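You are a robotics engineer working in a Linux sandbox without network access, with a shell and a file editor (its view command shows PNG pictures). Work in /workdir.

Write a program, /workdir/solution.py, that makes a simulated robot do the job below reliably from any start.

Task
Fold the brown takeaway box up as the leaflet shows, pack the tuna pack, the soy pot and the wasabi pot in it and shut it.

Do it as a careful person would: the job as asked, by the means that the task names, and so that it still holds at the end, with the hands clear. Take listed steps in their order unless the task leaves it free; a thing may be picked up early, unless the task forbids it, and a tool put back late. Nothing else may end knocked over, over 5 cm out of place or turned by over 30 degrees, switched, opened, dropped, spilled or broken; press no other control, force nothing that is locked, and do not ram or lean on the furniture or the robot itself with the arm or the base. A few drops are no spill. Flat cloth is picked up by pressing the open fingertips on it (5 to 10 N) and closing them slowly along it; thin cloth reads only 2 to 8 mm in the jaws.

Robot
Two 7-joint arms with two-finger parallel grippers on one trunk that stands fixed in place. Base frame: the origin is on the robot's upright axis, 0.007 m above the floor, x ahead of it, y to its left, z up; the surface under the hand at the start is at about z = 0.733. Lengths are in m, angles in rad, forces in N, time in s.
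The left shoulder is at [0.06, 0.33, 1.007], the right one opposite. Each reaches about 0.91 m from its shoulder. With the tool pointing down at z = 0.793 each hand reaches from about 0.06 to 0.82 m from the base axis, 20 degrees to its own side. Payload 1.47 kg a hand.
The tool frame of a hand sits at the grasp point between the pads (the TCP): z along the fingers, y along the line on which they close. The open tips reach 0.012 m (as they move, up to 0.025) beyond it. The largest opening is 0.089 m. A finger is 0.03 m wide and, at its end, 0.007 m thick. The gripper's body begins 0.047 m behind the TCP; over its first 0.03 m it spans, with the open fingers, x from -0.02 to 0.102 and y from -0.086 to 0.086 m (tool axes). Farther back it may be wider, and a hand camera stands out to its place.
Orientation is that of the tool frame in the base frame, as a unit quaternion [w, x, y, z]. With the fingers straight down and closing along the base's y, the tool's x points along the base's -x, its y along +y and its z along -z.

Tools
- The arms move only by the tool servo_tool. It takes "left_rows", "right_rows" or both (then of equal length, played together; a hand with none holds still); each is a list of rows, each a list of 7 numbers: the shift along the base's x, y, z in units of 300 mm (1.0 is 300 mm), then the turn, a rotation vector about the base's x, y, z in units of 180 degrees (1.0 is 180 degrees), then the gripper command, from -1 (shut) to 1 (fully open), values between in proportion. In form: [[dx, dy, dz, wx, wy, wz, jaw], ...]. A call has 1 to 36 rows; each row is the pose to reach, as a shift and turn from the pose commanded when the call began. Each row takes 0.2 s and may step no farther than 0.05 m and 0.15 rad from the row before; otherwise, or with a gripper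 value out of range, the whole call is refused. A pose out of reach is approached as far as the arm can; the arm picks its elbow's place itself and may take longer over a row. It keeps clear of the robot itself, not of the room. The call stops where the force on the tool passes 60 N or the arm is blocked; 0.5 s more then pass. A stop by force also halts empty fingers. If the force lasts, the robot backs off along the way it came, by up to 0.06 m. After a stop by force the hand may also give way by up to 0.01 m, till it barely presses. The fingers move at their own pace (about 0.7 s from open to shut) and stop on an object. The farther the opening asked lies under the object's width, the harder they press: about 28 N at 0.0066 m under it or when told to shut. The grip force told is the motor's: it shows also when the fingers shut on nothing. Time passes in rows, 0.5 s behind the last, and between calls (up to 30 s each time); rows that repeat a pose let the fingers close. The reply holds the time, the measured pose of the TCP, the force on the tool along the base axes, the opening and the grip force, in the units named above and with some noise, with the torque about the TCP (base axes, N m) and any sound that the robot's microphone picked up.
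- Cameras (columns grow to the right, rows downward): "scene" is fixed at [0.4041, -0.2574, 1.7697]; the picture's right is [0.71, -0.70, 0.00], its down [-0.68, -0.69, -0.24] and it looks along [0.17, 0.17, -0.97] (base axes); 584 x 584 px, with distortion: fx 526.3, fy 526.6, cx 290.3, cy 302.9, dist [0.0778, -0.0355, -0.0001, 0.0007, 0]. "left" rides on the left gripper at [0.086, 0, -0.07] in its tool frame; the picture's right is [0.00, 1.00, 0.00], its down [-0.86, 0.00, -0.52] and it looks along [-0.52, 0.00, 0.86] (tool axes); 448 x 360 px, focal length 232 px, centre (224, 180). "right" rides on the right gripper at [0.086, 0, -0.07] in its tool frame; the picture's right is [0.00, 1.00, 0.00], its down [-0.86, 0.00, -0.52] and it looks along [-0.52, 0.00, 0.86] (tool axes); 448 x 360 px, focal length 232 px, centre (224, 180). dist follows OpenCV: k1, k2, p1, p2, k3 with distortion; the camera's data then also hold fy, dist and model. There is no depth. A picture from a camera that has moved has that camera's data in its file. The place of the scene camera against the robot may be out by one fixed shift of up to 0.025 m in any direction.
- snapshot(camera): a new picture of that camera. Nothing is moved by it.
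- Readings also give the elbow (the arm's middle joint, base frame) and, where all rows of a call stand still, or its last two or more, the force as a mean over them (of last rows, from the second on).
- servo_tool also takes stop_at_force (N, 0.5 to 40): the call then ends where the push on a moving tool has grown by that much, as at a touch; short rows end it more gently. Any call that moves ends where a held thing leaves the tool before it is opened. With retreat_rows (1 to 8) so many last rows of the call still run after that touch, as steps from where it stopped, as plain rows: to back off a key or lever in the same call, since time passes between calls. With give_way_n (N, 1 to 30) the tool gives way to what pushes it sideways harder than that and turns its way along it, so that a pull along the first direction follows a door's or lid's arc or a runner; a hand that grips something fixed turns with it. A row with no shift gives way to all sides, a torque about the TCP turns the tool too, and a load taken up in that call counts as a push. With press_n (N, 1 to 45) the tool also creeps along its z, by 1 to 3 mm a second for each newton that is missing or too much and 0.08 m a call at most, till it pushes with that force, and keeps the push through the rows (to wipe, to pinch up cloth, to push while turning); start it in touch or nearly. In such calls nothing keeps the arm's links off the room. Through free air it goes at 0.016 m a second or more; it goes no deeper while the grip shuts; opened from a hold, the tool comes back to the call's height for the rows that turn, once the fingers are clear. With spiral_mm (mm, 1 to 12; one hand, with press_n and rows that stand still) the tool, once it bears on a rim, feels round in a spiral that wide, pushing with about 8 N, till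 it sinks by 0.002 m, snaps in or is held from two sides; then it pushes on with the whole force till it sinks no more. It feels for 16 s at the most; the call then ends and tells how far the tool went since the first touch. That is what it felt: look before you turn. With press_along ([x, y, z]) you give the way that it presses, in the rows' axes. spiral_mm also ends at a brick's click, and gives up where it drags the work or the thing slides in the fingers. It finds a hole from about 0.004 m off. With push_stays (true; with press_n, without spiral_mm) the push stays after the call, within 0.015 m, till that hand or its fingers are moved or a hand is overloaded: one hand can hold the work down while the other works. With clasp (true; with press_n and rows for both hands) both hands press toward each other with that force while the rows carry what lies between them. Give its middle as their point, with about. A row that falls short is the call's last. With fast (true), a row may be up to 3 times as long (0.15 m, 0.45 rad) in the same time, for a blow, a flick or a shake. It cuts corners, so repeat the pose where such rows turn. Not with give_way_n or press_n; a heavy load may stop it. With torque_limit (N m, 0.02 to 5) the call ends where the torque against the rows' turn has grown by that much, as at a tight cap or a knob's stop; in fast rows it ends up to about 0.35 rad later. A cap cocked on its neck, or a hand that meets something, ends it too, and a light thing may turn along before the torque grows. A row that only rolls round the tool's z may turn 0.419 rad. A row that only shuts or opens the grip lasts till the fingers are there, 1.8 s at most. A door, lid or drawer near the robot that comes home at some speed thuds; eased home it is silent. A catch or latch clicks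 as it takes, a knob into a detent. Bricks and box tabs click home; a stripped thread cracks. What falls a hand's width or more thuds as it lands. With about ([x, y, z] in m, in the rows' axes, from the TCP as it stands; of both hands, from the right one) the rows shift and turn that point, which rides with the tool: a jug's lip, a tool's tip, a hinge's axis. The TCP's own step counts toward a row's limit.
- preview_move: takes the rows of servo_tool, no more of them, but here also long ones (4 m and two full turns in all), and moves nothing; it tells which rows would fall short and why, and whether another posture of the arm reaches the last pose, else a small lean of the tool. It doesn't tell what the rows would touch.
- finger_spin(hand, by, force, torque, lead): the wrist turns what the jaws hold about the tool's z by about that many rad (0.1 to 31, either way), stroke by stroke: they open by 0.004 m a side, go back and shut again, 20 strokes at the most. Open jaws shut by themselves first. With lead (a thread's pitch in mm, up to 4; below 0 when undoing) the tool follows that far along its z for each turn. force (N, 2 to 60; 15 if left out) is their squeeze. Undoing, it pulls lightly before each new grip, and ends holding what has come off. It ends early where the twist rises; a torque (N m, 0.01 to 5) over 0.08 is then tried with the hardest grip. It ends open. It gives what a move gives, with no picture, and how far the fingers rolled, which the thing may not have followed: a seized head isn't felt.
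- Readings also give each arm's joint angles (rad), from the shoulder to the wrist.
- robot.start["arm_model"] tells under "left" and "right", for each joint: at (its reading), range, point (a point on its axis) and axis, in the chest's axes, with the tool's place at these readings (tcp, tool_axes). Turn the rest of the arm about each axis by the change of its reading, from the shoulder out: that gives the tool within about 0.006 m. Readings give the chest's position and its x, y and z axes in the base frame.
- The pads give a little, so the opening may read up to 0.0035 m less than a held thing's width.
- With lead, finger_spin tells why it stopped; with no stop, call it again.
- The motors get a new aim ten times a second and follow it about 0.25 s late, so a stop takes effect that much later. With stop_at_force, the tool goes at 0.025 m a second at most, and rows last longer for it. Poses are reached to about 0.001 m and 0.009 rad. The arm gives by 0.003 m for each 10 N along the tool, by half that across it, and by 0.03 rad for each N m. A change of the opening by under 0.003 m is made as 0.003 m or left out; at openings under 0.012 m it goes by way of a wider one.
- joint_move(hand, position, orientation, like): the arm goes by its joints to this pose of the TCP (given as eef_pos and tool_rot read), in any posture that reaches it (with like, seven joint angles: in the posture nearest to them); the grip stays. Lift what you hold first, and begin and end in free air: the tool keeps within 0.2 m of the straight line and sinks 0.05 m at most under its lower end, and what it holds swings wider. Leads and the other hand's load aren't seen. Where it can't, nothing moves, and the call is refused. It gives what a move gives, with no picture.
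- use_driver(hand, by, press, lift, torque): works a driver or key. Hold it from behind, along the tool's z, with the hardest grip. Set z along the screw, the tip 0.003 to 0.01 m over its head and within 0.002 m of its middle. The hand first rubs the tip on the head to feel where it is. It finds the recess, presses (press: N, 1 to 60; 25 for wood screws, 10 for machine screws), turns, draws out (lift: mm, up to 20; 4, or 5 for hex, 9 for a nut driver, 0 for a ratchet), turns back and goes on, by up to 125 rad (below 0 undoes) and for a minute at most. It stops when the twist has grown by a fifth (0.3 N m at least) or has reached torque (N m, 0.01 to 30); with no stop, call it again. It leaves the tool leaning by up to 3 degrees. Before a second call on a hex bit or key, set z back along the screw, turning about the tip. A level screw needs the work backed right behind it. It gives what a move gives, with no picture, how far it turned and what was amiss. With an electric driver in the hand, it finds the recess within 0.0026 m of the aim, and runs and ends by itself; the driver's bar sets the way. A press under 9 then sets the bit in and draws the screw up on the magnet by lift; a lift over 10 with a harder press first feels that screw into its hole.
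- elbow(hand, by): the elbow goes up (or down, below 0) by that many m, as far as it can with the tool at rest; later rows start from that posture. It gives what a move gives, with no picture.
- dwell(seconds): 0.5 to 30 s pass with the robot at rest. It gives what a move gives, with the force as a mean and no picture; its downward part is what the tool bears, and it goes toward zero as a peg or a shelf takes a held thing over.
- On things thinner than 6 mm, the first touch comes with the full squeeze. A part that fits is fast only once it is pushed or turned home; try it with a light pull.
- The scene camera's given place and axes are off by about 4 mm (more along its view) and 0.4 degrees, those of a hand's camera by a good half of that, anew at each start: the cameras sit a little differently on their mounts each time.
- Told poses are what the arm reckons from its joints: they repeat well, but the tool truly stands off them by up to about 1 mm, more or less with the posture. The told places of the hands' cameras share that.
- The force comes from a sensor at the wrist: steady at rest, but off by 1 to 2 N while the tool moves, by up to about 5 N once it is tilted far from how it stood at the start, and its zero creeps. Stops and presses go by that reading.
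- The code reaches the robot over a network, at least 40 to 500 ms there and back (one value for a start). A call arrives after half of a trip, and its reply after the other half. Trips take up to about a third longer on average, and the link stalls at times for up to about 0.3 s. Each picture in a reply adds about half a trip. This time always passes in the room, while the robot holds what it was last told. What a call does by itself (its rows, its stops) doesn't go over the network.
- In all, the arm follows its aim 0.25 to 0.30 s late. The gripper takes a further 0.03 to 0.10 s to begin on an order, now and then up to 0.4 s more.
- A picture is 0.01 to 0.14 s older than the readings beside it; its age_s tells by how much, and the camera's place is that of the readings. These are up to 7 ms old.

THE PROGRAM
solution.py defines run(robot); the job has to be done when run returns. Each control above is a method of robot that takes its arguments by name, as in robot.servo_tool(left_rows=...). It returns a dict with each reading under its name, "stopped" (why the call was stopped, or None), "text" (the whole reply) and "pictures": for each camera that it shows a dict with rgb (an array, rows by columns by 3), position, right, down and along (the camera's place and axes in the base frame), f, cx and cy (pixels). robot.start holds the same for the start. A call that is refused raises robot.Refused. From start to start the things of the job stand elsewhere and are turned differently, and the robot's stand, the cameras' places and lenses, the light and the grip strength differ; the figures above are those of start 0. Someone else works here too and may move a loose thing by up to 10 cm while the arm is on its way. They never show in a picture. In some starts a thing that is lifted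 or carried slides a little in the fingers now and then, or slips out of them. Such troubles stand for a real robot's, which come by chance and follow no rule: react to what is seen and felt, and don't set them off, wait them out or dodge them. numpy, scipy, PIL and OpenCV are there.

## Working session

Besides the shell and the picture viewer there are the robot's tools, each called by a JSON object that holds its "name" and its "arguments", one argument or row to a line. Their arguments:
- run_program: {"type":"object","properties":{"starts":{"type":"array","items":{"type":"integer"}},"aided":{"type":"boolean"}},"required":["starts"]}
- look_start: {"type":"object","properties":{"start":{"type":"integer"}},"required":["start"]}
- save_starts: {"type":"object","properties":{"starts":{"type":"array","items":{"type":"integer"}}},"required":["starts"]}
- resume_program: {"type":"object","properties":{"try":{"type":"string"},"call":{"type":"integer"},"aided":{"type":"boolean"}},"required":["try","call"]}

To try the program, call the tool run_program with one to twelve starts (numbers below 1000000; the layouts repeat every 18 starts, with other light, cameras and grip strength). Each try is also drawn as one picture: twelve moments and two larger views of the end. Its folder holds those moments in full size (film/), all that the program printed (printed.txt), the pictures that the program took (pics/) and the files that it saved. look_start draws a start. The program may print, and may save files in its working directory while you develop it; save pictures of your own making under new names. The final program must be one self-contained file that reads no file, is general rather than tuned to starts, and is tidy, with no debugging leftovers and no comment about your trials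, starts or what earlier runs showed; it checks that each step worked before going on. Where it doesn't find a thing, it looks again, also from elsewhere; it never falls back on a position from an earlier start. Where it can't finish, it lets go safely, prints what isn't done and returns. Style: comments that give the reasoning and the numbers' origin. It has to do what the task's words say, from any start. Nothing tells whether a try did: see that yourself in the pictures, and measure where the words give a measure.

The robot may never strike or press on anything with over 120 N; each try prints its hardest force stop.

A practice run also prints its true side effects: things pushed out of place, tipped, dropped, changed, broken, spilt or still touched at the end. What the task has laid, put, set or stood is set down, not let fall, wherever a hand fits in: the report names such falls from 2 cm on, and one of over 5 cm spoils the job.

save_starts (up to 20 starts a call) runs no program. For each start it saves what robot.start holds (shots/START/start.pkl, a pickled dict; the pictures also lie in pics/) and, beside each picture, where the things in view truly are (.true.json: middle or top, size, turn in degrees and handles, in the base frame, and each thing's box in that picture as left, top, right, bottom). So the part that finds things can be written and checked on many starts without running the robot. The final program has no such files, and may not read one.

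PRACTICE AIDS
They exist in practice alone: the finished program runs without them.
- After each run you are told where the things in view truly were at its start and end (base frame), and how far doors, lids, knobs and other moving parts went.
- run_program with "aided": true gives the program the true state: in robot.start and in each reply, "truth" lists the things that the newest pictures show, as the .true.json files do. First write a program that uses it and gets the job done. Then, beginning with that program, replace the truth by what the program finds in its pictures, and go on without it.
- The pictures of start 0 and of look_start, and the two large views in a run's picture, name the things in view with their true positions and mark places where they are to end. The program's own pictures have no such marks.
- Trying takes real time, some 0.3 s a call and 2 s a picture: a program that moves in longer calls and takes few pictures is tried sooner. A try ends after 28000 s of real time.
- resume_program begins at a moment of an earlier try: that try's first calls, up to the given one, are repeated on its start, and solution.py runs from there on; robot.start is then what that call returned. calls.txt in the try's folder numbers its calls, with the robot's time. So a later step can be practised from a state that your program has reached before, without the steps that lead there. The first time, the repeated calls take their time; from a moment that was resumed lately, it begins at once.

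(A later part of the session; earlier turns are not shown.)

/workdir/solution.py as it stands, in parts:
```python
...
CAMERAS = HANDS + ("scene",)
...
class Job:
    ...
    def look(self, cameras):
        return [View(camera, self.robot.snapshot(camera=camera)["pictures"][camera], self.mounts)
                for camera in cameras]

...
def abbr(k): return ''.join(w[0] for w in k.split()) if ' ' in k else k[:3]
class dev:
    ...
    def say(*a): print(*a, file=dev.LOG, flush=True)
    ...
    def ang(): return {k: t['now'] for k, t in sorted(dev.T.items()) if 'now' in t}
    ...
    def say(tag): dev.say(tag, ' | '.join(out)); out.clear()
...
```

```bash
cd /workdir && cat src/e_fold.py
```

```text
    # ---------------------------------------------------------------------------- folding

    def hold(self, hand, x, y, R, w=0.0, force=20):
        """Pins the card to the table with the lowest part of the fingertips."""
        spot = -np.sign(np.round(R[2, :2], 2)) * [0.011, w / 2 + FINGER_THICK]
        self.arms.press(hand, self.at([x, y, CARD], R, w, spot), force)

    def pinch(self, hand, name, thick=CARD):
        """Shuts the jaws on card, and gives the hand's pose."""
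        if not 0.001 < self.arms.grip(hand, 0) - (thick - CARD) < 0.006:
            raise Trouble(f"the jaws did not close on the {name}")
        return self.arms.aim[hand]

    def peel_blank(self):
        """Nothing gets under flat card. So the near side is pinned while a pad, pushing on the far
        edge, lifts the rest of the blank by friction: that creases the near side enough to leave
        its edge in the air."""
        arms, push = self.arms, 12
        pinning, pad = rot(Z, 30) @ LEFT_HOLDING, leaning(X, 3.5, -Y)
        edge = self.at([SIDE_X + WALL + 0.005, 0, 0], pad, 0.08, (0, -0.04))
        arms.move({"left": self.at([-0.108, 0, 0.1], pinning), "right": edge.shifted(0.07 * Z)})
        self.hold("left", -0.111, 0.006, pinning)
        arms.touch_down("right", edge, 0.006)
        across = self.way(X)
        arms.go("right", arms.aim["right"].shifted(-0.007 * across), step=0.004, rest=0.2)
        pinned = arms.aim["left"]
        arms.push({"right": -push * across - 2 * Z, "left": 0.6 * push * across - 22 * Z})
        dev.log("peel push", "both")  #DEV
        radius = 2 * SIDE_X + WALL - (arms.measured("right").p - arms.aim["right"].p) @ across
        crease = arms.aim["right"].shifted(-radius * across)
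        way = [arms.aim["right"].shifted(z * Z) for z in (0.002, 0.005, 0.01)]
        for angle in (15, 30, 44):
            way += [crease.shifted(radius * raised(across, a)) for a in (angle - 7, angle)]
            arms.go("right", way, step=0.015)
            way, felt = [], arms.force("right") @ raised(across, angle)
            dev.log(f"peel {angle}", "right")  #DEV
            if felt < 1:        # the edge has slipped off the pad
                break
            radius -= (push - felt) / STIFFNESS
        arms.go("right", crease.shifted(radius * raised(across, angle)), rest=2)
        arms.go("right", [crease.shifted(radius * raised(across, angle * k)) for k in (0.8, 0.6, 0.4)], step=0.03)
        arms.move({"right": arms.aim["right"].shifted(0.025 * across), "left": pinned}, step=0.008, rest=0.2)
        arms.rise("left", 0.03, step=0.01)
        arms.move({"left": self.at([-0.1, 0.02, 0.08], pinning),
                   "right": self.at([0.05, -0.2, 0.14], RIGHT_UPRIGHT)})
        self.expect(12, 10, "near side")

    def bend(self, crease, outward, depth, camera, start, peak, w=0.0):
        """The right hand gets under a panel's raised edge and pushes the panel over to `peak`
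        degrees: with the pad of its outer finger if `w` opens it, else with the shut fingers."""
        R = leaning(outward, 15, camera)
        spot = (0, np.sign(R[:, 1] @ outward) * (w / 2 if w else -FINGER_THICK))
        floor = 0.0015 if w else 0.0035     # of the pushing edge, when the fingers skim the table
        lever = depth - 0.012               # hands and box give about 1 mm a newton, the crease takes 5 N

        def at(out, z):
            return self.at([*crease, z] + outward * out, R, w, spot)

        def pushing(angle):
            return at(lever * cosd(angle) + CARD / 2 * sind(angle),
                      max(floor, lever * sind(angle) + CARD / 2 * (1 - cosd(angle))))

        arms = self.arms
        arms.go("right", [at(depth + 0.015, depth + 0.015), at(depth + 0.012, floor + 0.012)], rest=0.4)
        arms.tare("right")
        way = [at(depth + 0.008, floor)] + [pushing(a) for a in range(start, 81, 10)]
        arms.go("right", way, step=0.005, rest=0.2)
        dev.log("bend 80", "both")  #DEV
        if np.linalg.norm(arms.force("right")) > 12:    # going on would crush the card
            raise Trouble("the fingers are caught on a panel's edge")
        arms.go("right", [pushing(a) for a in np.linspace(80, peak, 9)], step=0.008, rest=0.4)
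        for _ in range(2):      # makes up for the arm's give; a crease takes its set in some seconds
            missing = np.clip(pushing(peak).p - arms.measured("right").p, -0.006, 0.006)
            arms.go("right", arms.aim["right"].shifted(missing), step=0.003, rest=0.4 if w else 2)
        dev.log("bend peak", "both")  #DEV
        if not w and np.linalg.norm(arms.force("right")) < 1.2:
            raise Trouble("a panel slipped from the fingers")
        way = [pushing(a) for a in np.linspace(peak, 60, 5)] + [at(0.025 + w / 2, depth + 0.02)]
        arms.go("right", way, step=0.015)
        dev.log("bend rest")  #DEV

    def stand_side(self, side):
        """Bends a side whose edge is in the air till it stands by itself. On the way its ears
        meet the flat walls and are levered outward."""
        name, ears = SIDE_NAME[side] + " side", [f"{SIDE_NAME[side]} {end} ear" for end in ("front", "back")]
        self.hold("left", -side * 0.04, -0.004, LEFT_HOLDING, force=26)
        self.locate()
        if self.box[name] < 4:
            raise Trouble(f"the {name} still lies flat")
        # Only a pad is sharp enough to get under a low edge; only shut fingers are stiff enough to go on.
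        self.bend((side * SIDE_X, -0.02), side * X, WALL, -Y, 0, 90, w=0.04)
        self.bend((side * SIDE_X, -0.02), side * X, WALL, -Y, 20, 156)
        self.arms.move({
            "left": [self.arms.relaxed("left").shifted(0.03 * Z), self.at([0, 0.05, 0.1], LEFT_HOLDING, 0.05)],
            "right": [self.at(p, RIGHT_UPRIGHT) for p in ([side * 0.12, -0.12, 0.1], [0.08, -0.16, 0.12])]})
        self.expect(-15, 15, *ears)
        if not self.folded(87, 6, name):
            raise Trouble(f"the {name} did not come up")

    def fold_near_side(self):
        """The first fold; once this side stands, the jaws have a hold on the blank."""
        if self.box["near side"] < 8:
            self.peel_blank()
        self.arms.move({"left": self.at([0.04, 0, 0.05], LEFT_HOLDING),
                        "right": self.at([-0.13, -0.16, 0.1], RIGHT_UPRIGHT)})
        self.stand_side(NEAR)

    def swing(self, hand, path, angle):
        """One hand has the near side in its jaws and swings the blank up along `path` against a
        panel that the other pins, which leaves that panel with its edge in the air."""
        arms, other = self.arms, HANDS[hand == "left"]
        grip = self.pinch(hand, "near side")
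        arms.go(hand, [path(grip, a) for a in np.linspace(0, angle, 10)], rest=2)
        dev.log("swing", "both")  #DEV
        arms.go(hand, [path(grip, a) for a in np.linspace(angle, 0.45 * angle, 4)])
        arms.move({hand: [path(grip, a) for a in np.linspace(0.45 * angle, 0, 5)],
                   other: [arms.relaxed(other).shifted(z * Z) for z in np.linspace(0, 0.035, 5)]})
        arms.grip(hand, 0.04)
        dev.log("swung")  #DEV

    def crease_far_side(self):
        """The right hand pins the far side while the left one swings the floor up against it."""
        arms = self.arms
        jaws = rot(Y, -15) @ leaning(Y, 30, -Y)
        arms.go("left", self.at([-0.105, 0.055, 0.08], jaws, 0.05))
        arms.go("right", self.at([0.108, -0.05, 0.06], RIGHT_HOLDING))
        self.hold("right", 0.108, -0.05, RIGHT_HOLDING)
        arms.go("left", self.at([-0.093, 0.03, 0.025], jaws, 0.04))
        near, far = (self.box.point([side * SIDE_X, 0, CARD / 2]) for side in (NEAR, FAR))
        axis = self.way(Y)

        def path(grip, angle):      # the hand turns less than the floor, to stay off the other one
            return grip.swung(near, axis, 0.4 * angle).shifted(far + rot(axis, angle) @ (near - far) - near)

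        self.swing("left", path, 50)
        self.expect(20, 10, "far side")
        self.expect(78, 8, "near side")
        arms.go("left", self.at([-0.105, 0.055, 0.08], jaws, 0.04))

    def fold_far_side(self):
        """Stands the far side up, after creasing it if its edge is too low for a pad to get under."""
        if self.box["far side"] < 8:
            self.crease_far_side()
        self.arms.move({"left": self.at([-0.04, 0.02, 0.09], LEFT_HOLDING),
                        "right": self.at([0.14, -0.12, 0.11], RIGHT_UPRIGHT)})
        self.stand_side(FAR)
        self.expect(81, 8, "far side")

    def fold_ear(self, hand, side, end, R, start, peak):
        """Sweeps an ear round its upright crease with shut fingers."""
        half_x, half_y = np.abs(R[:2, :2]) @ [FINGER_WIDE, FINGER_THICK]

        def pushing(angle):     # the fingers' nearest corner lies on the ear, 42 mm from its crease
            x = 0.091 - 0.042 * sind(angle) + half_x * np.clip(2 * cosd(angle), -1, 1)
            y = EAR_Y + 0.042 * cosd(angle) + (half_y + CARD / 2) * np.clip(2 * sind(angle), 0, 1)
            return self.at([side * x, end * y, 0.03], R)

        self.arms.go(hand, [pushing(start).shifted(0.05 * Z), pushing(start)], rest=0.2)
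        self.arms.go(hand, [pushing(a) for a in np.linspace(start, peak, 16)], step=0.01, rest=4)
        dev.log("ear peak")  #DEV
        way = [pushing(a) for a in np.linspace(peak, 70, 5)]
        self.arms.go(hand, way + [way[-1].shifted(0.05 * Z)], step=0.02)
        dev.log("ear rest")  #DEV
        name = f"{SIDE_NAME[side]} {'front' if end > 0 else 'back'} ear"
        if not self.folded(0.6 * peak, 8, name):
            raise Trouble(f"the {name} did not fold in")

    def fold_back_ears(self):
        """The left hand pins the floor, with open jaws so that it cannot turn; the right one folds."""
        arms = self.arms
        arms.go("left", self.at([0, 0.05, 0.1], LEFT_HOLDING, 0.06))
        self.hold("left", 0, 0.048, LEFT_HOLDING, 0.06)
        arms.go("right", self.at([0.13, -0.2, 0.12], RIGHT_FOLDING))
        self.locate()
        for side in (FAR, NEAR):
            self.fold_ear("right", side, -1, RIGHT_FOLDING, -45, 140)
        arms.rise("left", 0.04)
        arms.go("left", self.at([0, 0.13, 0.1], LEFT_HOLDING, 0.06))

    def hold_floor(self):
        """The right hand pins the floor from the lid's end, unless it does so already."""
        arms = self.arms
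        if arms.force("right")[2] < 10:
            arms.move({"left": self.at([0.02, 0.19, 0.12], LEFT_FOLDING),
                       "right": self.at([0, -0.04, 0.09], RIGHT_HOLDING, 0.06)})
            self.hold("right", 0, -0.05, RIGHT_HOLDING, 0.06)
            self.locate()

    def fold_front_ears(self):
        """As for the back ears, with the hands' parts exchanged."""
        self.hold_floor()
        for side in (FAR, NEAR):
            self.fold_ear("left", side, 1, LEFT_FOLDING, -45, 140)
        self.arms.rise("right", 0.04)

    def crease_front(self):
        """The left hand pins the front wall while the right one swings the floor up against it."""
        arms = self.arms
        arms.move({"left": self.at([-0.02, 0.15, 0.1], LEFT_HOLDING),
                   "right": [self.at([x, -0.07, 0.09], RIGHT_HOLDING, 0.05) for x in (0, -0.09)]})
        self.locate()
        self.hold("left", -0.02, 0.143, LEFT_HOLDING)
        arms.go("right", self.at([-SIDE_X, -0.05, 0.025], RIGHT_HOLDING, 0.05))
        crease, axis = self.box.point([0, END_Y, CARD / 2]), self.way(-X)
        self.swing("right", lambda grip, angle: grip.swung(crease, axis, angle), 38)
        self.expect(12, 6, "front")
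        arms.go("right", self.at([-0.09, -0.07, 0.09], RIGHT_HOLDING, 0.05))
        self.hold_floor()
        if self.box["front"] < 4:
            raise Trouble("the front wall still lies flat")

    def right_sides(self):
        """A worn crease stays wherever it is left within some degrees, and the sides have been
        pulled outward since; the front wall only locks over upright ones."""
        self.hold_floor()
        for side in (FAR, NEAR):
            def at(out, z):
                return self.at([side * (SIDE_X + CARD / 2 + FINGER_WIDE + out), 0.04, z], leaning(Y, 30, X))

            self.arms.go("left", [at(0.025, 0.085), at(0.025, 0.03)])
            self.arms.go("left", at(-0.003, 0.03), step=0.008, rest=2)
            dev.log("nudge", "left")  #DEV
            self.arms.go("left", [at(0.01, 0.03), at(0.01, 0.085)], step=0.02)
        self.expect(87, 5, "near side", "far side")
        self.arms.go("left", self.at([0, 0.2, 0.12], LEFT_FOLDING))
        self.locate()

    def raise_front(self):
        """Lifts the front wall and folds its upper part in over the ears."""
        R = leaning(Y, 15, X)

        def at(out, z):
            return self.at([0, END_Y + out, z], R, 0, (0, FINGER_THICK))

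        def pushing(angle):
            lever = np.interp(angle, [20, 60], [0.1, 0.092])
            return at(lever * cosd(angle) + CARD / 2 * sind(angle),
                      max(0.005, lever * sind(angle) + CARD / 2 * (1 - cosd(angle))))

        arms = self.arms
        self.hold_floor()
        arms.go("left", [at(0.12, 0.1), at(0.12, 0.008)])
        arms.go("left", [pushing(a) for a in range(0, 91, 10)], step=0.008)
        dev.log("front 90", "left")  #DEV
        over = [at(-0.044 * sind(a) + CARD / 2 * cosd(a), 0.0535 + 0.04 * cosd(a)) for a in (23, 35, 53, 65)]
        # Pressed down close behind the wall's top, the first of its two creases takes a set too.
        flat = [at(-0.03, 0.064), at(-0.022, 0.058), at(-0.021, 0.053), at(-0.021, 0.045)]
        arms.go("left", over, step=0.005)
        dev.log("over", "left")  #DEV
        arms.go("left", flat, step=0.004, rest=4)
        dev.log("flat", "left")  #DEV
        arms.go("left", [at(-0.025, 0.07), at(0, 0.09), at(0.07, 0.09)], step=0.015)
        dev.log("rest")  #DEV
        self.expect(50, 15, "front", "top")
        self.expect(5, 20, "inner")

    def lock_front(self):
        """The open jaws roll the inner wall down over the ears and squeeze it home."""
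        def outer_pad(out, z, lean, w):
            return self.at([0, END_Y + CARD / 2 + out, z], leaning(Y, lean, X), w, (0, -w / 2))

        arms = self.arms
        self.hold_floor()
        arms.go("left", [outer_pad(0.1, 0.07, 52, 0.055), outer_pad(0.085, 0.04, 52, 0.055)])
        roll = [(0.03, 0.04, 52, 0.055), (0.002, 0.04, 52, 0.055), (0.001, 0.04, 25, 0.05),
                (0.001, 0.038, 0, 0.045), (0.001, 0.025, 0, 0.037), (0.001, 0.013, 0, 0.028)]
        arms.go("left", [outer_pad(*pose) for pose in roll], step=0.008, turn=0.1)
        dev.log("roll", "left")  #DEV
        arms.go("left", outer_pad(0, 0.009, 0, 0.02), rest=0.4)
        dev.log("squeeze", "left")  #DEV
        arms.go("left", outer_pad(-0.007, 0.009, 0, 0), rest=0.4)
        dev.log("squeeze", "left", arms.reply["left_finger_force"])  #DEV
        arms.rise("right", 0.02)
        dev.log("free", "left")  #DEV
        for force in (45, 60):
            if arms.measured("left").w > 0.012:
                arms.squeeze("left", force)
                dev.log(f"squeeze {force}", "left")  #DEV
        if arms.measured("left").w > 0.012:
            raise Trouble("the inner wall would not go home")
        arms.grip("left", 0.03)
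        arms.rise("left", 0.07)
        self.expect(90, 1, "front", "near side", "far side", "near front ear", "far front ear")
        self.expect(93, 3, "top")
        self.expect(87, 3, "inner")

    def press_front(self, pose, force):
        """Presses on the front wall's top. The arm yields a little sideways, and takes the box along."""
        self.arms.press("left", pose, force, 0.012)
        self.box.slide(self.arms.measured("left").p - pose.p)

    def seat_tabs(self):
        """Pressing on the wall's top drives the two tabs into their slots, each with a click."""
        for force in (40, 50):
            self.press_front(self.at([0, 0.087, RIM], LEFT_UPRIGHT), force)
            dev.log("seat", "left")  #DEV
            self.arms.rise("left", 0.03)
            if self.arms.clicks >= 2:
                return
        raise Trouble("the tabs did not click into their slots")

    def grip_front(self):
        """The left hand takes the box by its front wall, unless it has it already."""
        if self.arms.aim["left"].w > 0 or self.arms.measured("left").w < 2 * CARD:
            self.arms.go("left", [self.at([0, 0.088, z], LEFT_UPRIGHT, 0.04) for z in (0.08, 0.08, 0.08, 0.014)])
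        return self.pinch("left", "front wall", 3 * CARD)

    def bring_box_near(self):
        """With the front wall up there is room to draw the box to where the left hand reaches its lid."""
        arms = self.arms
        grip = self.grip_front()
        arms.rise("right", 0.06)
        arms.go("right", self.at([0, -0.2, 0.14], RIGHT_FOLDING))
        self.draw_box(grip)
        self.locate()

    def refold_back_ears(self):
        """Now that the sides no longer yield, the back ears can be bent far enough to clear the back wall."""
        self.grip_front()
        for side in (FAR, NEAR):
            self.fold_ear("right", side, -1, RIGHT_FOLDING, 55, 150)

    def crease_lid(self):
        """The left hand tips the box on to its front edge, which lifts the lid off the table. The
        right one twists the wings, then takes the flap, raises the back wall by it and twists it."""
        arms, grip, tip = self.arms, self.grip_front(), 35
        across, foot = self.way(X), self.box.point([0, END_Y + CARD / 2, 0])
        hinge, sag = np.array([0, -END_Y, CARD / 2]), self.box["back"] - 2

        def tipped(pose, angle=tip):
            return pose.swung(foot, -across, angle)

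        def on_lid(x, out, w, slant=0, rise=sag):
            along = raised(-Y, rise)
            return self.at(hinge + x * X + out * along, frame(-along * cosd(slant) - X * sind(slant), X), w)

        def on_flap(rise, fold):
            crease = self.box.point(hinge + (WALL + LID) * raised(-Y, rise))
            return on_lid(0, 0.235, 0, rise=rise).swung(crease, -across, fold)

        def twist_wing(side, slant, peak):
            arms.go("right", [tipped(on_lid(side * 0.108, out, 0.07, slant)) for out in (0.29, 0.186)], step=0.03)
            self.pinch("right", SIDE_NAME[side] + " wing")
            wing, crease = on_lid(side * 0.108, 0.186, 0, slant), self.box.point(hinge + side * WING_X * X)
            axis = side * self.way(raised(-Y, sag))
            twist = [tipped(wing.swung(crease, axis, a)) for a in np.linspace(0, peak, 9)]
            arms.go("right", twist, rest=2)
            dev.log("wing twist", "right")  #DEV
            arms.go("right", twist[:3:-1])
            arms.grip("right", 0.03)
            arms.go("right", arms.aim["right"].shifted(0.105 * self.way(raised(-Y, tip + sag))))

        angles = np.linspace(tip, 0, 8)
        arms.go("right", [self.at([-0.05, -0.12, 0.18], RIGHT_FOLDING), tipped(on_lid(0.11, 0.31, 0.07))])
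        try:
            arms.go("left", [tipped(grip, a) for a in angles[::-1]])
            twist_wing(FAR, 0, 60)
            twist_wing(NEAR, -20, 104)      # no farther than it will be tucked, so that it stays springy
            arms.go("right", [tipped(on_lid(0, out, 0.07)) for out in (0.29, 0.235)], step=0.03)
            self.pinch("right", "flap")
        except Trouble:     # the tipped box must not be let go in the air
            arms.grip("right", 0.07)
            arms.go("right", arms.aim["right"].shifted(-0.1 * arms.aim["right"].R[:, 2]))
            arms.go("left", [tipped(grip, a) for a in angles])
            raise
        # The box is set down again while the lid stays in the air, held by its flap.
        flap = [tipped(on_flap(np.interp(a, [0, tip], [tip, sag + 2]), -4), a) for a in angles]
        arms.move({"left": [tipped(grip, a) for a in angles], "right": flap}, step=0.02)
        arms.go("right", [on_flap(a, -4) for a in np.linspace(tip, 93, 8)], step=0.03, rest=4)
        dev.log("back up", "right")  #DEV
        arms.go("right", [on_flap(a, 0) for a in np.linspace(93, 25, 8)], step=0.03)
        twist = [on_flap(25, a) for a in np.linspace(0, 60, 7)]
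        arms.go("right", twist, step=0.025, rest=2)
        kept = arms.measured("right").w > 0.001
        arms.go("right", twist[:2:-1])
        arms.grip("right", 0.05)
        arms.go("right", arms.aim["right"].shifted(-0.06 * arms.aim["right"].R[:, 2]))
        arms.grip("left", 0.04)
        arms.move({"left": self.at([0, 0.1, 0.14], LEFT_UPRIGHT, 0.04),
                   "right": self.at([0.1, -0.36, 0.22], RIGHT_UPRIGHT)})
        dev.log("lid creased")  #DEV
        self.expect(25, 10, "back")
        self.expect(-2, 3, "lid")
        self.expect(30, 8, "far wing", "flap")
        self.expect(54, 8, "near wing")
        self.locate()
        if not kept or self.box["back"] < 8:
            raise Trouble("the flap slipped out of the jaws")

    def fold_wing_and_flap(self):
        """With the lid pinned to the table, the far wing and the flap are bent till they rest a few
        degrees past square, so that they pass inside the rim unaided when the lid comes down."""
        arms = self.arms
        arms.go("left", [self.at([0, -0.05, 0.14], LEFT_HOLDING), self.at([-0.02, -0.19, 0.11], LEFT_HOLDING)])
        self.hold("left", -0.02, -0.182, LEFT_HOLDING)
        dev.log("lid held", "left")  #DEV
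        self.bend((WING_X, -0.255), X, TUCK, -Y, 0, 165)
        arms.go("right", self.at([0.1, -0.38, 0.09], RIGHT_UPRIGHT))
        self.bend((0, -(END_Y + WALL + LID)), -Y, TUCK, X, 0, 167)
        arms.go("right", arms.aim["right"].shifted(0.15 * Z - 0.05 * self.way(Y)))
        arms.rise("left", 0.15, step=0.02)
        arms.go("left", self.at([0, 0.1, 0.18], LEFT_HOLDING))
        arms.unwind("right", self.at([0, -0.38, 0.26], RIGHT_FOLDING))
        self.expect(99, 6, "flap")
        if not self.folded(96, 6, "far wing"):
            raise Trouble("the far wing did not fold")
```

```bash
cd /workdir && cat src/f_pack.py
```

```text
    # ---------------------------------------------------------------------------- packing

    def note_goods(self, view, place, half):
        """Remembers and gives the goods that a view shows round a place."""
        found = find_goods(view, self.over(place, TRAY_FLOOR + GOODS_HEIGHT), half, self.grey)
        # What seems to lie out of reach is a drawing on the leaflets behind the table.
        found = {name: thing for name, thing in found.items()
                 if np.linalg.norm(thing.middle - SHOULDER["left"]) < 0.81}
        dev.goods(found)  #DEV
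        self.goods.update(found)
        return found

    def look_for(self, name, place, half):
        """Looks round a place from two stands, for a finger or a lamp's glare may hide a thing from one."""
        for aside in ([0, 0.03, 0], [-0.08, 0.08, 0]):
            self.arms.go("left", looking_down(self.over(place + aside, 0.33), -90), rest=0.4)
            if name in self.note_goods(self.look(["left"])[0], place, half):
                return True
        return False

    def seek(self, name):
        """Looks for one of the goods where it was last seen, and then farther and farther round."""
        last, box = self.goods[name].middle if name in self.goods else SURVEY_EYES["left"], self.box.middle()
        for place in (last, last - 0.1 * X, (last + box) / 2, box):
            if self.look_for(name, place, 0.22):
                return self.goods[name]
        raise Trouble(f"the {name} is not to be seen")

    def plan_grip(self, name):
        """The grip from above that leaves the fingers most room beside the other goods and the walls."""
        thing, card = self.goods[name], self.box.edges()[0]
        in_the_way = np.vstack([card[card[:, 2] > self.box["z"] + 0.02]]
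                               + [self.goods[other].outline() for other in self.goods if other != name])
        # The hand's camera stays on the side away from the tall things behind the tray.
        if name == TUNA:
            wide = thing.width + 0.012
            headings = [wrap(np.degrees(np.arctan2(thing.along[1], thing.along[0])) + 75, 180) - 75]
        else:
            wide = thing.width + 0.02
            headings = sorted(range(-165, 1, 15), key=lambda heading: abs(heading + 90))

        def room(heading):
            off = np.abs((in_the_way - thing.middle) @ rot(Z, heading))[:, :2]
            return min(0.015, (off - [FINGER_WIDE, wide / 2 + FINGER_THICK]).max(axis=1).min())

        R = frame(-Z, rot(Z, max(headings, key=room)) @ X)
        return tips_at(self.over(thing.middle, TRAY_FLOOR + GRIP_HEIGHT), R, thing.width).opened(wide)

    def carrying(self):
        """Whether something as wide as one of the goods keeps the left jaws from closing."""
        asked, w = self.arms.aim["left"].w, self.arms.measured("left").w
        return 0.015 < asked < w - 0.004 and self.arms.reply["left_finger_force"] > 8

    def pick(self, name):
        """Takes one of the goods in the left hand; gives whether that worked."""
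        arms = self.arms
        first = self.plan_grip(name)
        arms.go("left", first.shifted(0.11 * Z), rest=0.4)
        self.note_goods(self.look(["left"])[0], first.p, 0.15)
        grip = self.plan_grip(name)
        if np.linalg.norm(grip.p - first.p) > 0.015:    # moved meanwhile
            return False
        arms.go("left", grip.shifted(0.055 * Z), rest=0.2)
        arms.go("left", grip, step=0.005, touch=5)
        # A finger's thicker part may meet the next pot on the last few mm; the tips are deep enough then.
        if arms.measured("left").p[2] < grip.p[2] + 0.008:
            arms.grip("left", self.goods[name].width - 0.014)
            dev.log("grip", "left", arms.reply["left_finger_force"])  #DEV
        if not self.carrying():
            arms.grip("left", grip.w)
            arms.rise("left", 0.11, step=0.02)
        return self.carrying()

    def put(self, name):
        """Carries what is held to its spot, low till the box's wall comes; gives whether it got there."""
        arms, held = self.arms, self.arms.aim["left"]
        height = held.p[2] - self.box["z"] - TRAY_FLOOR + CARD
        down = Pose(self.box.point([*SPOTS[name], height]), self.box.axes() @ frame(-Z, -Y), held.w)
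        way = [between(held, down, t) for t in np.linspace(0, 1, 16)]
        gaps = [np.linalg.norm(self.box.local(pose.p)[:2]) for pose in way]
        lifts = np.interp(gaps, [0.2, 0.23], [RIM + 0.014, GOODS_HEIGHT + 0.014])
        arms.go("left", [pose.shifted(lift * Z) for pose, lift in zip(way, lifts)], step=0.025)
        dev.log("carried", "left")  #DEV
        if not self.carrying():
            return False
        arms.touch_down("left", down, 0.022)
        arms.grip("left", arms.measured("left").w + 0.01)
        dev.log("set", "left")  #DEV
        arms.rise("left", 0.1, step=0.02)
        return True

    def pack(self, name):
        """Puts one of the goods on its spot and looks at it there. After a miss, a slip or a poor
        landing it is taken up again from wherever it lies."""
        self.seek(name)
        for _ in range(5):
            if not (self.pick(name) and self.put(name)):
                self.seek(name)
            elif not self.look_for(name, self.box.middle(), 0.1):
                return      # it was felt to land on the box's floor
            if (np.abs(self.box.local(self.goods[name].middle)[:2] - SPOTS[name]) < (0.008, 0.013)).all():
                return
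        if np.abs(self.box.local(self.goods[name].outline())[:, :2]).max() > 0.075:
            raise Trouble(f"the {name} could not be put in the box")

    # --------------------------------------------------------------------------- shutting

    def tuck_lid(self):
        """The right hand swings the lid over. Its open jaws straddle the lid's near edge, so that
        one finger leads the lid while the other tucks the springy wing in behind the side."""
        arms, w = self.arms, 0.068

        def under(y, z):
            return self.at([-0.078, y, z], leaning(-Y, 30, -Y), w, (-0.014, 0))

        def leading(angle, tuck=0.0):
            along, outside = raised(-Y, angle), raised(-Y, angle - 90)
            jaws = X * cosd(30 * tuck) + outside * sind(30 * tuck)
            fingers = raised(Y, -60)
            fingers = unit(fingers - jaws * (fingers @ jaws))
            R = frame(fingers, np.cross(fingers, jaws))
            on_lid = CARD / 2 - w / 2 * jaws @ outside + 0.014 * abs(R[:, 0] @ outside)
            on_wing = -0.112 + 0.037 * tuck + w / 2 * jaws[0] - 0.014 * abs(R[0, 0])
            return self.at([on_wing, -END_Y, WALL + CARD / 2] + 0.126 * along + on_lid * outside, R, w)

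        arms.go("left", self.at([0, 0.12, 0.16], LEFT_UPRIGHT, 0.04))
        arms.unwind("right", self.at([0, -0.38, 0.26], RIGHT_FOLDING))
        self.locate()
        self.grip_front()       # squares the box more exactly than it can be seen
        dev.log("squared", "left")  #DEV
        arms.grip("left", 0.04)
        # Tucking pushes sideways high above the table: it takes this much to keep the box down.
        R = leaning(Y, 35, X)
        arms.go("left", [self.at([0, 0.088, 0.08], LEFT_UPRIGHT, 0.04), self.at([0, 0.1, 0.09], R)])
        self.press_front(self.at([-0.025, 0.0885, RIM], R, 0, (0, -FINGER_THICK)), 38)
        dev.log("held", "left")  #DEV
        lift = [under(-END_Y - CARD / 2 - r * cosd(a), CARD / 2 + r * sind(a))
                for a, r in zip(np.linspace(15, 90, 10), np.linspace(0.208, 0.185, 10))]
        lift += [leading(100), leading(118)]
        arms.go("right", [under(-0.36, 0.2), under(-0.34, 0.06)] + lift, step=0.02, rest=0.4)
        arms.tare("right")
        self.expect(35, 20, "back", "lid")
        # The wings' front edges pass the rim at about 134 degrees, the flap's edge at about 166.
        arms.go("right", [leading(120, 0.5), leading(122, 1), leading(130, 1), leading(138, 1)], step=0.012)
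        dev.log("tuck", "right")  #DEV
        if arms.force("right") @ self.way(raised(-Y, 48)) > 6:
            arms.go("right", [leading(122, 1)] + lift[::-1], step=0.02)
            raise Trouble("a wing did not go in")
        arms.go("right", [leading(147, 1), leading(148, 0.5), leading(149), leading(156)], step=0.012)
        dev.log("tucked", "right")  #DEV
        self.expect(90, 1, "back", "near wing")
        self.expect(90, 5, "lid")
        arms.rise("left", 0.002, step=0.005)
        off_wall = arms.aim["left"].shifted(self.way([0, 0.03, 0.02]))
        arms.go("left", [off_wall, self.at([0, 0.2, 0.1], R)], step=0.02)
        # The lid is not let go before it is right down and its crease has taken a set there.
        arms.go("right", [leading(a) for a in (165, 173, 181.5)], step=0.005, rest=6)
        dev.log("down", "right")  #DEV
        arms.rise("right", 0.02, step=0.005)

    def check_lid(self):
        """Gives the lid time to spring open, looks at it, and presses it down again if it has."""
        arms = self.arms
        arms.move({"left": self.at([0, 0.2, 0.1], leaning(Y, 35, X)),
                   "right": self.at([0, -0.12, 0.2], RIGHT_HOLDING)}, rest=8)
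        # From behind, a lid that is up by 5 degrees or more shows beyond the front wall.
        if shows_at(self.box, self.locate(strict=False)[1:2], "lid", 75):
            way = [self.at([0, 0.03, z], RIGHT_UPRIGHT) for z in (0.18, RIM - 0.001)]
            arms.go("right", way, step=0.008, rest=20)
            raise Trouble("the lid did not stay shut")
```

```bash
cd /workdir && cat src/b_vision.py; cat L; cat ed.py; ls runs | tail -30
```

```text
# ------------------------------------------------------------------------------------ vision

class View:
    """A picture with its camera. `mounts` holds each camera's error: a shift and a small turn."""

    def __init__(self, camera, picture, mounts):
        self.camera, self.picture, self.mounts = camera, picture, mounts
        self.axes = np.array([picture[key] for key in ("right", "down", "along")])
        self.rgb = cv2.GaussianBlur(picture["rgb"].astype(np.float32), (0, 0), 0.7) + 5
        # Card has about 0.45 more of this than the grey table, in any light and any shade.
        self.warmth = np.log(self.rgb[..., 0] / self.rgb[..., 2])
        self.light = np.log(self.rgb.mean(axis=2))

    def eye(self):
        return self.picture["position"] + self.mounts[self.camera][:3] @ self.axes

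    def seen(self, points):
        """Points in the camera's own axes."""
        d = (points - self.eye()) @ self.axes.T
        return d + np.cross(d, self.mounts[self.camera][3:])

    def pixel_size(self, points):
        return np.abs(self.seen(points)[..., 2]) / self.picture["f"]

    def sample(self, layer, points):
        """A layer of the picture at a 2-D array of points; NaN for those out of sight."""
        c, d = self.picture, self.seen(points)
        depth = np.maximum(d[..., 2], 1e-4)
        x, y = np.clip(d[..., 0] / depth, -1.2, 1.2), np.clip(d[..., 1] / depth, -1.2, 1.2)
        k1, k2, p1, p2, k3 = c.get("dist", np.zeros(5))
        r2 = x * x + y * y
        radial = 1 + r2 * (k1 + r2 * (k2 + r2 * k3))
        u = c["cx"] + c["f"] * (x * radial + 2 * p1 * x * y + p2 * (r2 + 2 * x * x))
        v = c["cy"] + c.get("fy", c["f"]) * (y * radial + p1 * (r2 + 2 * y * y) + 2 * p2 * x * y)
        return cv2.remap(layer, np.float32(u - 0.5), np.float32(v - 0.5), cv2.INTER_LINEAR,
                         borderValue=(np.nan,) * 3)


def level_grid(middle, half, cell):
    """A square grid of points round a middle, rows along x and columns along y."""
    steps = np.arange(-round(half / cell), round(half / cell) + 1) * cell
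    return middle + steps[:, None, None] * X + steps[None, :, None] * Y


def outline_in(view, box):
    """The edge samples that bound the box in this view: their numbers, places, directions, the
    way out of the card across the line of sight, and how far the card's thickness shows that way."""
    places, directions, normals = box.edges()
    eye = view.eye()
    out = unit(np.cross(directions, places - eye))
    margin = np.maximum(0.004, 3 * view.pixel_size(places))[:, None]
    ahead, behind = (box.covers(eye, places + way * margin * out) for way in (1, -1))
    out[ahead] *= -1
    keep = (ahead != behind) & ~box.covers(eye, places + 0.0003 * out)
    keep &= np.isfinite(view.sample(view.light, places[None])[0])
    return (np.flatnonzero(keep), places[keep], directions[keep], out[keep],
            CARD / 2 * np.abs(dot(normals, out))[keep])


def search_box(box, views, reach, turn):
    """Moves the box to the place within this reach and turn where its outline best parts warm
    from grey; good to about one cell."""
    cell = 0.005
    middle, steps = box.point([0, 0, CARD]), round(reach / cell)
    turns = np.arange(-turn, turn + 1, 2.0)
    score = np.zeros((len(turns), 2 * steps + 1, 2 * steps + 1), np.float32)
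    for view in views:
        _, places, _, out, _ = outline_in(view, box)
        eye, pair = view.eye(), []
        for way in (-1, 1):     # a point just inside and one just outside, cast on the table
            rays = (places + way * 1.3 * cell * out - eye)[::2]
            pair.append(eye + rays * (middle[2] - eye[2]) / np.minimum(rays[:, 2:], -1e-6) - middle)
        pairs = np.stack(pair, axis=1)
        pairs = pairs[np.linalg.norm(pairs, axis=2).max(axis=1) < 0.44]
        warmth = view.sample(view.warmth, level_grid(middle, 0.45 + steps * cell, cell))
        windows = np.lib.stride_tricks.sliding_window_view(warmth, score.shape[1:])
        for k, angle in enumerate(turns):
            for inside, outside in np.rint((pairs @ rot(Z, angle).T + 0.45) / cell).astype(int):
                step = windows[inside[0], inside[1]] - windows[outside[0], outside[1]]
                score[k] += np.fmin(np.fmax(step, 0.05), 0.3)
    moves = np.stack(np.meshgrid(turns, *[np.arange(-steps, steps + 1) * cell] * 2, indexing="ij"), -1)
    score -= np.abs(moves) @ [0.05, 20, 20]     # of equally good places, take the nearest
    for key, change in zip(("yaw", "x", "y"), moves.reshape(-1, 3)[score.argmax()]):
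        box[key] += change


def match_edges(view, box, reach):
    """Seeks the card's edge near each sample of the outline. Gives the samples' numbers, the
    planes of sight on which they were found (camera axes), the thickness shown and the accuracy."""
    numbers, places, directions, out, thickness = outline_in(view, box)
    if not len(numbers):
        return numbers, places, thickness, thickness
    pixel = view.pixel_size(places)[:, None]
    offsets = np.linspace(-1, 1, 41) * np.maximum(reach, 2.5 * pixel)
    line = places[:, None] + (thickness[:, None] + offsets)[..., None] * out[:, None]

    def beside(layer, by):
        points = line + by[..., None] * out[:, None]
        return np.mean([view.sample(layer, points + t * directions[:, None])
                        for t in (-0.0017, 0, 0.0017)], axis=0)

    gap = np.maximum(1.5 * pixel, reach / 8)
    step = np.nan_to_num(beside(view.warmth, -gap) - beside(view.warmth, gap))
    # Where it is much darker outside, that is a black finger in front of the card.
    step[beside(view.light, 2 * gap + 0.002) < beside(view.light, -2 * gap) - 0.8] = 0
    best = step.argmax(axis=1)
    height = step.max(axis=1)
    close = np.abs(offsets - offsets[np.arange(len(best)), best][:, None]) < 1.5 * gap
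    # Blur shifts a step in warmth toward its darker side; weighting by the light undoes that.
    step = np.nan_to_num(step * close * np.exp(beside(view.light, gap) + beside(view.light, -gap)))
    weight = np.maximum(step - 0.7 * step.max(axis=1, keepdims=True), 0) + 1e-9
    found = (line * weight[..., None]).sum(axis=1) / weight.sum(axis=1)[:, None]
    planes = unit(np.cross(view.seen(found), view.seen(found + 0.01 * directions)))
    planes *= np.sign(dot(planes, view.seen(found + 0.01 * out)))[:, None]
    good = (height > 0.14) & (best > 1) & (best < 39)
    return numbers[good], planes[good], thickness[good], np.hypot(0.0005, 0.6 * pixel[good, 0])


# How far the cameras may sit from their told places (m) and axes (rad), by the robot's data sheet.
MOUNT_PLAY = {"scene": [0.015] * 3 + [0.007] * 3, **dict.fromkeys(HANDS, [0.0025] * 3 + [0.004] * 3)}
WELL_SEEN = 0.3     # the arms may hide half of the outline; at a wrong place far less of it fits


def fit_box(box, views, play, calibrate=False):
    """Fits the entries named in `play` (with how far each may be out), and on request the
    cameras' mounts, to the card's edges. Gives the share of the outline that then lies on one."""
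    mounts = views[0].mounts
    cameras = list(mounts) if calibrate else []
    start = np.concatenate([[box[key] for key in play]] + [mounts[camera] for camera in cameras])
    spread = np.concatenate([list(play.values())] + [MOUNT_PLAY[camera] for camera in cameras])

    def errors(change, matches):
        values = start + change * spread
        box.update(zip(play, values))
        mounts.update(zip(cameras, values[len(play):].reshape(-1, 6)))
        places = box.edges()[0]
        misfit = np.concatenate([(dot(view.seen(places[numbers]), planes) + thickness) / accuracy
                                 for view, (numbers, planes, thickness, accuracy) in zip(views, matches)])
        # Cauchy's loss, so that the edges of an arm in the way count for little.
        return np.concatenate([np.sign(misfit) * np.sqrt(2 * np.log1p(misfit ** 2 / 2)), 2 * change])

    change = np.zeros(len(start))
    for reach in (0.012, 0.007, 0.004, 0.003):
        matches = [match_edges(view, box, reach) for view in views]
        result = least_squares(errors, change, args=(matches,), x_scale="jac", ftol=1e-4, max_nfev=20)
        change = result.x
        errors(change, matches)
    dev.fit(views, matches, result)  #DEV
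    dev.doubt = dict(zip(play, 2 * spread * np.sqrt(np.diag(np.linalg.inv(result.jac.T @ result.jac)))))  #DEV
    in_sight = sum(len(outline_in(view, box)[0]) for view in views)
    return (np.abs(result.fun[:-len(change)]) < 1.5).sum() / max(in_sight, 100)


def shows_at(box, views, name, angle):
    """Whether there is card where a panel would be at another angle, and where the box as it is
    thought to be has none."""
    places = Box(box, **{name: angle}).edges()[0][EDGE_PANEL == list(PANELS).index(name)]
    places = 0.7 * places + 0.3 * places.mean(axis=0)
    excess = np.concatenate([(view.sample(view.warmth, places[None])[0] - grey_warmth(view))
                             [~box.covers(view.eye(), places)] for view in views])
    dev.say("    shows", name, (excess > 0.25).sum(), (excess <= 0.25).sum())  #DEV
    return (excess > 0.25).sum() > (excess <= 0.25).sum() + 5


def table_front(views, z):
    """The table's front edge as (x at y = 0, slope): the longest straight step from the dark
    floor to the lighter top."""
    cell, middle = 0.004, np.array([0.35, -0.1, z])
    grid = level_grid(middle, 0.45, cell)
    steps = np.zeros(grid.shape[:2], np.float32)
    for view in views:
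        blue = np.log(view.sample(view.rgb, grid)[..., 2])
        warmth = view.sample(view.warmth, grid)
        grey = np.abs(warmth - grey_warmth(view)) < 0.17
        steps[3:-3] += np.nan_to_num(np.clip(blue[6:] - blue[:-6], 0, 0.7)) * grey[6:]
    ys, columns = grid[0, :, 1], np.arange(grid.shape[1])
    lines = [(x, slope) for x in np.arange(0.12, 0.56, cell) for slope in np.arange(-0.4, 0.4, 0.01)]
    return max(lines, key=lambda line: steps[
        np.rint((line[0] + line[1] * ys - grid[0, 0, 0]) / cell).astype(int), columns].sum())


def grey_warmth(view):
    """The warmth of grey things in this picture: they are the coolest of what is not dark."""
    return np.percentile(view.warmth[view.light > np.median(view.light) - 0.3], 15)


def table_grey(view):
    """The table's colour in this picture, against which other colours are judged."""
    grey = (view.light > np.median(view.light) - 0.3) & (np.abs(view.warmth - grey_warmth(view)) < 0.08)
    return np.median(view.rgb[grey], axis=0)


TUNA, SOY, WASABI = GOODS = ("tuna pack", "soy pot", "wasabi pot")
GOODS_HEIGHT = 0.02
# Length, width, their ratio and the share of its rectangle that a thing fills; then how far each may be out.
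POT_SHAPE = (0.046, 0.044, 0.98, 0.8), (0.012, 0.012, 0.25, 0.08)
SHAPES = {TUNA: ((0.101, 0.049, 0.48, 0.95), (0.022, 0.016, 0.16, 0.1)), SOY: POT_SHAPE, WASABI: POT_SHAPE}


class Thing(NamedTuple):
    middle: np.ndarray
    along: np.ndarray       # the direction of its length
    length: float
    width: float

    def outline(self):
        """Points round it, taken as a block with round ends."""
        out = np.array([rot(Z, angle) @ self.along for angle in range(0, 360, 15)])
        spine = np.linspace(-1, 1, 7)[:, None] * self.along * max(self.length - self.width, 0) / 2
        return (self.middle + spine[:, None] + out * self.width / 2).reshape(-1, 3)


def blobs_in(mask, unseen):
    """The convex outlines of a mask's patches that lie wholly in sight, without print and specks."""
    disc = cv2.getStructuringElement(cv2.MORPH_ELLIPSE, (7, 7))
    mask = cv2.morphologyEx(cv2.morphologyEx(np.uint8(mask), cv2.MORPH_CLOSE, disc), cv2.MORPH_OPEN, disc)
    return [cv2.convexHull(c) for c in cv2.findContours(mask, cv2.RETR_EXTERNAL, cv2.CHAIN_APPROX_NONE)[0]
            if 250 < cv2.contourArea(c) < 9000 and not unseen[c[:, 0, 1], c[:, 0, 0]].any()]


def find_goods(view, middle, half, grey):
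    """The goods seen in a level square at the height of their tops: a red block, a black and a green
    disc. `grey` is the table's colour in this camera."""
    cell = 0.001
    grid = level_grid(middle, half, cell)
    r, g, b = np.moveaxis(np.log(view.sample(view.rgb, grid) / grey), -1, 0)
    red = r - g - 0.7 * (g - b)     # about nil for grey, and for the brown of card and wood too
    # Glare and the tray's reflections change the colours, so several limits are tried for each.
    masks = {TUNA: [red > limit for limit in (0.12, 0.2, 0.35)],
             WASABI: [(red < -limit) & (g - b > 1.3 * (g - r)) for limit in (0.2, 0.35, 0.5)],
             SOY: [(g < np.log(limit)) & (np.abs(red) < 0.2) & (r - b < 0.4)
                   for limit in (0.2, 0.28, 0.4, 0.55, 0.7)]}
    _, down, depth = np.moveaxis(view.seen(grid), -1, 0)
    # The hand's own knuckles, with their round black screws, fill the picture's lowest quarter.
    unseen = cv2.dilate(np.uint8(np.isnan(g) | (down > 0.38 * depth)), np.ones((5, 5)), borderValue=1) > 0
    found = {}
    for name in GOODS:
        usual, play = SHAPES[name]
        best = 1.0
        for blobs in (blobs_in(mask, unseen) for mask in masks[name]):
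            # A label may part a thing in two.
            for blob in blobs + [cv2.convexHull(np.vstack(pair)) for pair in combinations(blobs, 2)]:
                corners = cv2.boxPoints(cv2.minAreaRect(blob))[:, ::-1] * cell
                sides = sorted(np.diff(corners[:3], axis=0), key=np.linalg.norm)[::-1]
                size, place = np.linalg.norm(sides, axis=1), grid[0, 0] + [*corners.mean(axis=0), 0]
                fill = cv2.contourArea(blob) * cell ** 2 / size.prod()
                # Seen aslant, its wall adds to the patch; less so for the pots, which taper.
                slant = (place - view.eye()) / (view.eye()[2] - place[2]) * [1, 1, 0] * GOODS_HEIGHT
                if name != TUNA:
                    slant *= 1 - 0.004 / max(np.linalg.norm(slant), 0.004)
                size, place = size - np.abs(unit(sides) @ slant[:2]), place + slant / 2
                misfit = np.hypot(np.linalg.norm((np.r_[size, size[1] / size[0], fill] - usual) / play),
                                  np.linalg.norm(place - middle) / (2 * half))
                if misfit < best:
                    best, found[name] = misfit, Thing(place, unit([*sides[0], 0]), *size)
                    dev.misfit[name] = misfit, fill  #DEV
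    return found
#!/bin/bash
# L [fromstep] [grep] [width]
n=${N:-$(ls runs | tail -1 | cut -c1-3)}; for d in runs/${n}*; do echo $d; sed -n "/^== ${1:-}/,\$p" $d/log.txt | grep -e "${2:-.}" | sed -e 's/stopped in row \([0-9]*\) (\(.\).* hand): the held thing.*/held \2 \1/' -e 's/ +-([^)]*)//' -e 's/ w0.0//g' -e 's/\(^== .* t [0-9]*\).*/\1/' | cut -c1-${3:-200}; done
def sub(f,*pairs):
    f='/workdir/src/'+f; s=open(f).read()
    for a,b in zip(pairs[::2],pairs[1::2]):
        assert s.count(a)==1,(s.count(a),a)
        s=s.replace(a,b)
    open(f,'w').write(s)
063_start8
063_start9
064_start10
064_start15
064_start16
064_start17
064_start21
064_start25
064_start35
064_start4
065_start1000
065_start1001
065_start108
065_start111
065_start113
065_start115
065_start117
065_start127
065_start2002
065_start3003
066_start127
067_start127
068_start127
069_start127
070_start127
071_start108
072_start127
073_start127
074_start127
075_start108
```

```bash
cd /workdir && N=065_start113 ./L raise_front | head -60; ./mk bring_box_near 065_start113 lock_front
```

```text
runs/065_start113
== raise_front call 207 t 402
209 front 90 L e(0,-1,-0) F(-0.4,1.2,0.4)  
210 over L e(1,-0,2) F(-1.4,2.3,3.1)  
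211 flat L e(2,-5,14) F(-3.5,1.9,19.8)  
212 rest  
== lock_front call 212 t 426
214 roll L e(1,-3,4) F(0.0,-2.1,3.0) w28.5  
215 squeeze L e(1,-2,4) F(0.1,-1.7,2.7) w19.5  
216 squeeze L e(1,-1,2) F(0.3,-0.7,3.1) w9.2   27.8
   ! 217 ['held r 1
218 free L e(1,-1,2) F(-1.8,1.8,7.1) w9.2  
== seat_tabs call 220 t 445
225 seat L e(6,-7,26) F(-1.0,1.1,33.9)  
231 seat L e(8,-9,33) F(-2.4,1.9,43.6)  
232 TROUBLE the tabs did not click into their slots L e(-0,-0,-0) F(-0.3,-0.2,-0.3) R e(-0,0,-0) F(-0.6,0.3,-0.2) w59.2  
242  LOC (0.502,-0.157,0.1)  q0.63
250  LOC (0.467,-0.145,0.2)  q0.53
255 seat L e(5,-8,25) F(-3.2,1.5,35.1)  
261 seat L e(8,-9,34) F(-3.5,2.5,44.3)  
262 TROUBLE the tabs did not click into their slots L e(-1,0,-1) F(-0.2,0.0,-0.2) R e(0,-0,0) F(-0.1,0.3,-1.4) w59.2  
272  LOC (0.466,-0.143,0.4)  q0.51
277 seat L e(7,-8,25) F(-0.9,0.9,33.6)  
285 seat L e(8,-9,33) F(-3.5,2.6,44.8)  
286 TROUBLE the tabs did not click into their slots L e(0,1,0) F(0.2,-0.5,-0.7) R e(1,0,-0) F(0.5,0.0,-0.9) w59.2  
296  LOC (0.466,-0.141,0.2)  q0.54
301 seat L e(5,-7,25) F(-3.8,2.5,35.4)  
309 seat L e(8,-8,32) F(-3.6,2.0,45.6)  
310 TROUBLE the tabs did not click into their slots L e(1,0,0) F(-0.1,-0.2,-0.6) R e(1,0,-0) F(0.4,-0.1,-1.2) w59.2  
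320  LOC (0.466,-0.139,0.2)  q0.52
== failed call 320 t 596
/workdir/runs/065_start113 call 212
```

```bash
cd /workdir && ./mk bring_box_near 065_start113 raise_front && cat >> solution.py <<'EOF'
def attempt(self, step):
    try:
        step(); self.look(CAMERAS); dev.log("after"); return True
    except Trouble as t:
        self.look(CAMERAS); dev.log(f"TROUBLE {t}", "both"); return False
Job.attempt = attempt
_log = dev.log
def log(tag, *a):
    if tag in ("flat","rest","roll", "squeeze", "free", "seat"): dev.job.look(["scene", "right"])
    _log(tag, *a); dev.say('      ', {abbr(k): round(v,1) for k, v in dev.ang().items() if k in ('front','top','inner','near side','far side','near front ear','far front ear')})
dev.log = log
EOF
```

```text
/workdir/runs/065_start113 call 207
```

{"name": "resume_program", "arguments": {
  "try": "065_start113",
  "call": 207,
  "aided": true
}}

```text
start 113: the program ran to its end; ended at 475 s after 44 calls; force stops 0; side effects: none; picture: runs/076_start113/film.png
truly, at the start (base frame, m): brown takeaway box middle [0.553, -0.114, 0.751], turned -152.0 degrees; tuna pack middle [0.662, 0.31, 0.763], turned 132.0 degrees; brown takeaway box inside top [0.554, -0.115, 0.753], turned -152.0 degrees; soy pot middle [0.609, 0.262, 0.763], turned 132.0 degrees; wasabi pot middle [0.554, 0.212, 0.763], turned 132.0 degrees; grinder nut middle [0.519, 0.488, 0.903], turned -83.0 degrees; grinder head middle [0.519, 0.488, 0.875], turned -83.0 degrees; brown takeaway box right side middle [0.454, -0.167, 0.751], turned to 0.0 degrees (shut 90.0, open 0.0); grinder barrel middle [0.519, 0.488, 0.816], turned -83.0 degrees; brown takeaway box right front ear middle [0.399, -0.064, 0.751], turned to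 -0.0 degrees (shut 90.0, open 0.0); brown takeaway box right back ear middle [0.51, -0.27, 0.751], turned to 0.1 degrees (shut 90.0, open 0.0); order tray middle [0.609, 0.262, 0.753], turned 132.0 degrees; grinder foot middle [0.519, 0.488, 0.827], turned -83.0 degrees; brown takeaway box front wall middle [0.497, -0.011, 0.751], turned to 0.1 degrees (shut 90.0, open 0.0); brown takeaway box back wall middle [0.609, -0.217, 0.751], turned to 0.0 degrees (shut 90.0, open 0.0); brown takeaway box wall top middle [0.483, 0.015, 0.751], turned to 0.0 degrees (shut 90.0, open 0.0)
truly, at the end (base frame, m): brown takeaway box middle [0.498, -0.147, 0.751], turned -180.0 degrees; tuna pack middle [0.662, 0.31, 0.763], turned 132.0 degrees; brown takeaway box inside top [0.498, -0.149, 0.753], turned -180.0 degrees; soy pot middle [0.609, 0.262, 0.763], turned 132.0 degrees; wasabi pot middle [0.554, 0.212, 0.763], turned 132.0 degrees; brown takeaway box wall top middle [0.497, -0.059, 0.802], turned to 91.9 degrees (shut 90.0, open 0.0); brown takeaway box right back ear middle [0.44, -0.241, 0.777], turned to 80.2 degrees (shut 90.0, open 0.0); brown takeaway box left back ear middle [0.557, -0.24, 0.777], turned to 80.3 degrees (shut 90.0, open 0.0); brown takeaway box back wall middle [0.499, -0.265, 0.752], turned to 1.3 degrees (shut 90.0, open 0.0); brown takeaway box inner wall middle [0.497, -0.063, 0.777], turned to 87.3 degrees (shut 90.0, open 0.0); brown takeaway box front wall middle [0.497, -0.055, 0.777], turned to 89.5 degrees (shut 90.0, open 0.0); brown takeaway box left front ear middle [0.554, -0.058, 0.777], turned to 89.6 degrees (shut 90.0, open 0.0); brown takeaway box right side middle [0.411, -0.148, 0.777], turned to 89.6 degrees (shut 90.0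, open 0.0); brown takeaway box left side middle [0.584, -0.147, 0.777], turned to 89.5 degrees (shut 90.0, open 0.0); brown takeaway box lid middle [0.499, -0.377, 0.752], turned to -1.5 degrees (shut 90.0, open 0.0); brown takeaway box right lid wing middle [0.398, -0.381, 0.752], turned to 1.2 degrees (shut 90.0, open 0.0)
truly, parts that move: brown takeaway box right side turns from 90 (shut) to 0 (open) degrees: 0 at the start, 0 to 151.5 on the way, 89.6 at the end; brown takeaway box right front ear turns from 90 (shut) to 0 (open) degrees: -0 at the start, -47.2 to 138.8 on the way, 89.6 at the end; brown takeaway box right back ear turns from 90 (shut) to 0 (open) degrees: 0.1 at the start, -47.2 to 139.1 on the way, 80.2 at the end; brown takeaway box front wall turns from 90 (shut) to 0 (open) degrees: 0.1 at the start, -0.5 to 91.5 on the way, 89.5 at the end; brown takeaway box back wall turns from 90 (shut) to 0 (open) degrees: 0 at the start, 0 to 17.1 on the way, 1.3 at the end; brown takeaway box wall top turns from 90 (shut) to 0 (open) degrees: 0 at the start, 0 to 97.1 on the way, 91.9 at the end; brown takeaway box inner wall turns from 90 (shut) to 0 (open) degrees: 0 at the start, 0 to 108.5 on the way, 87.3 at the end; brown takeaway box left front ear turns from 90 (shut) to 0 (open) degrees: -0 at the start, -36.8 to 138.4 on the way, 89.6 at the end
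The box is folded, packed and shut.
```

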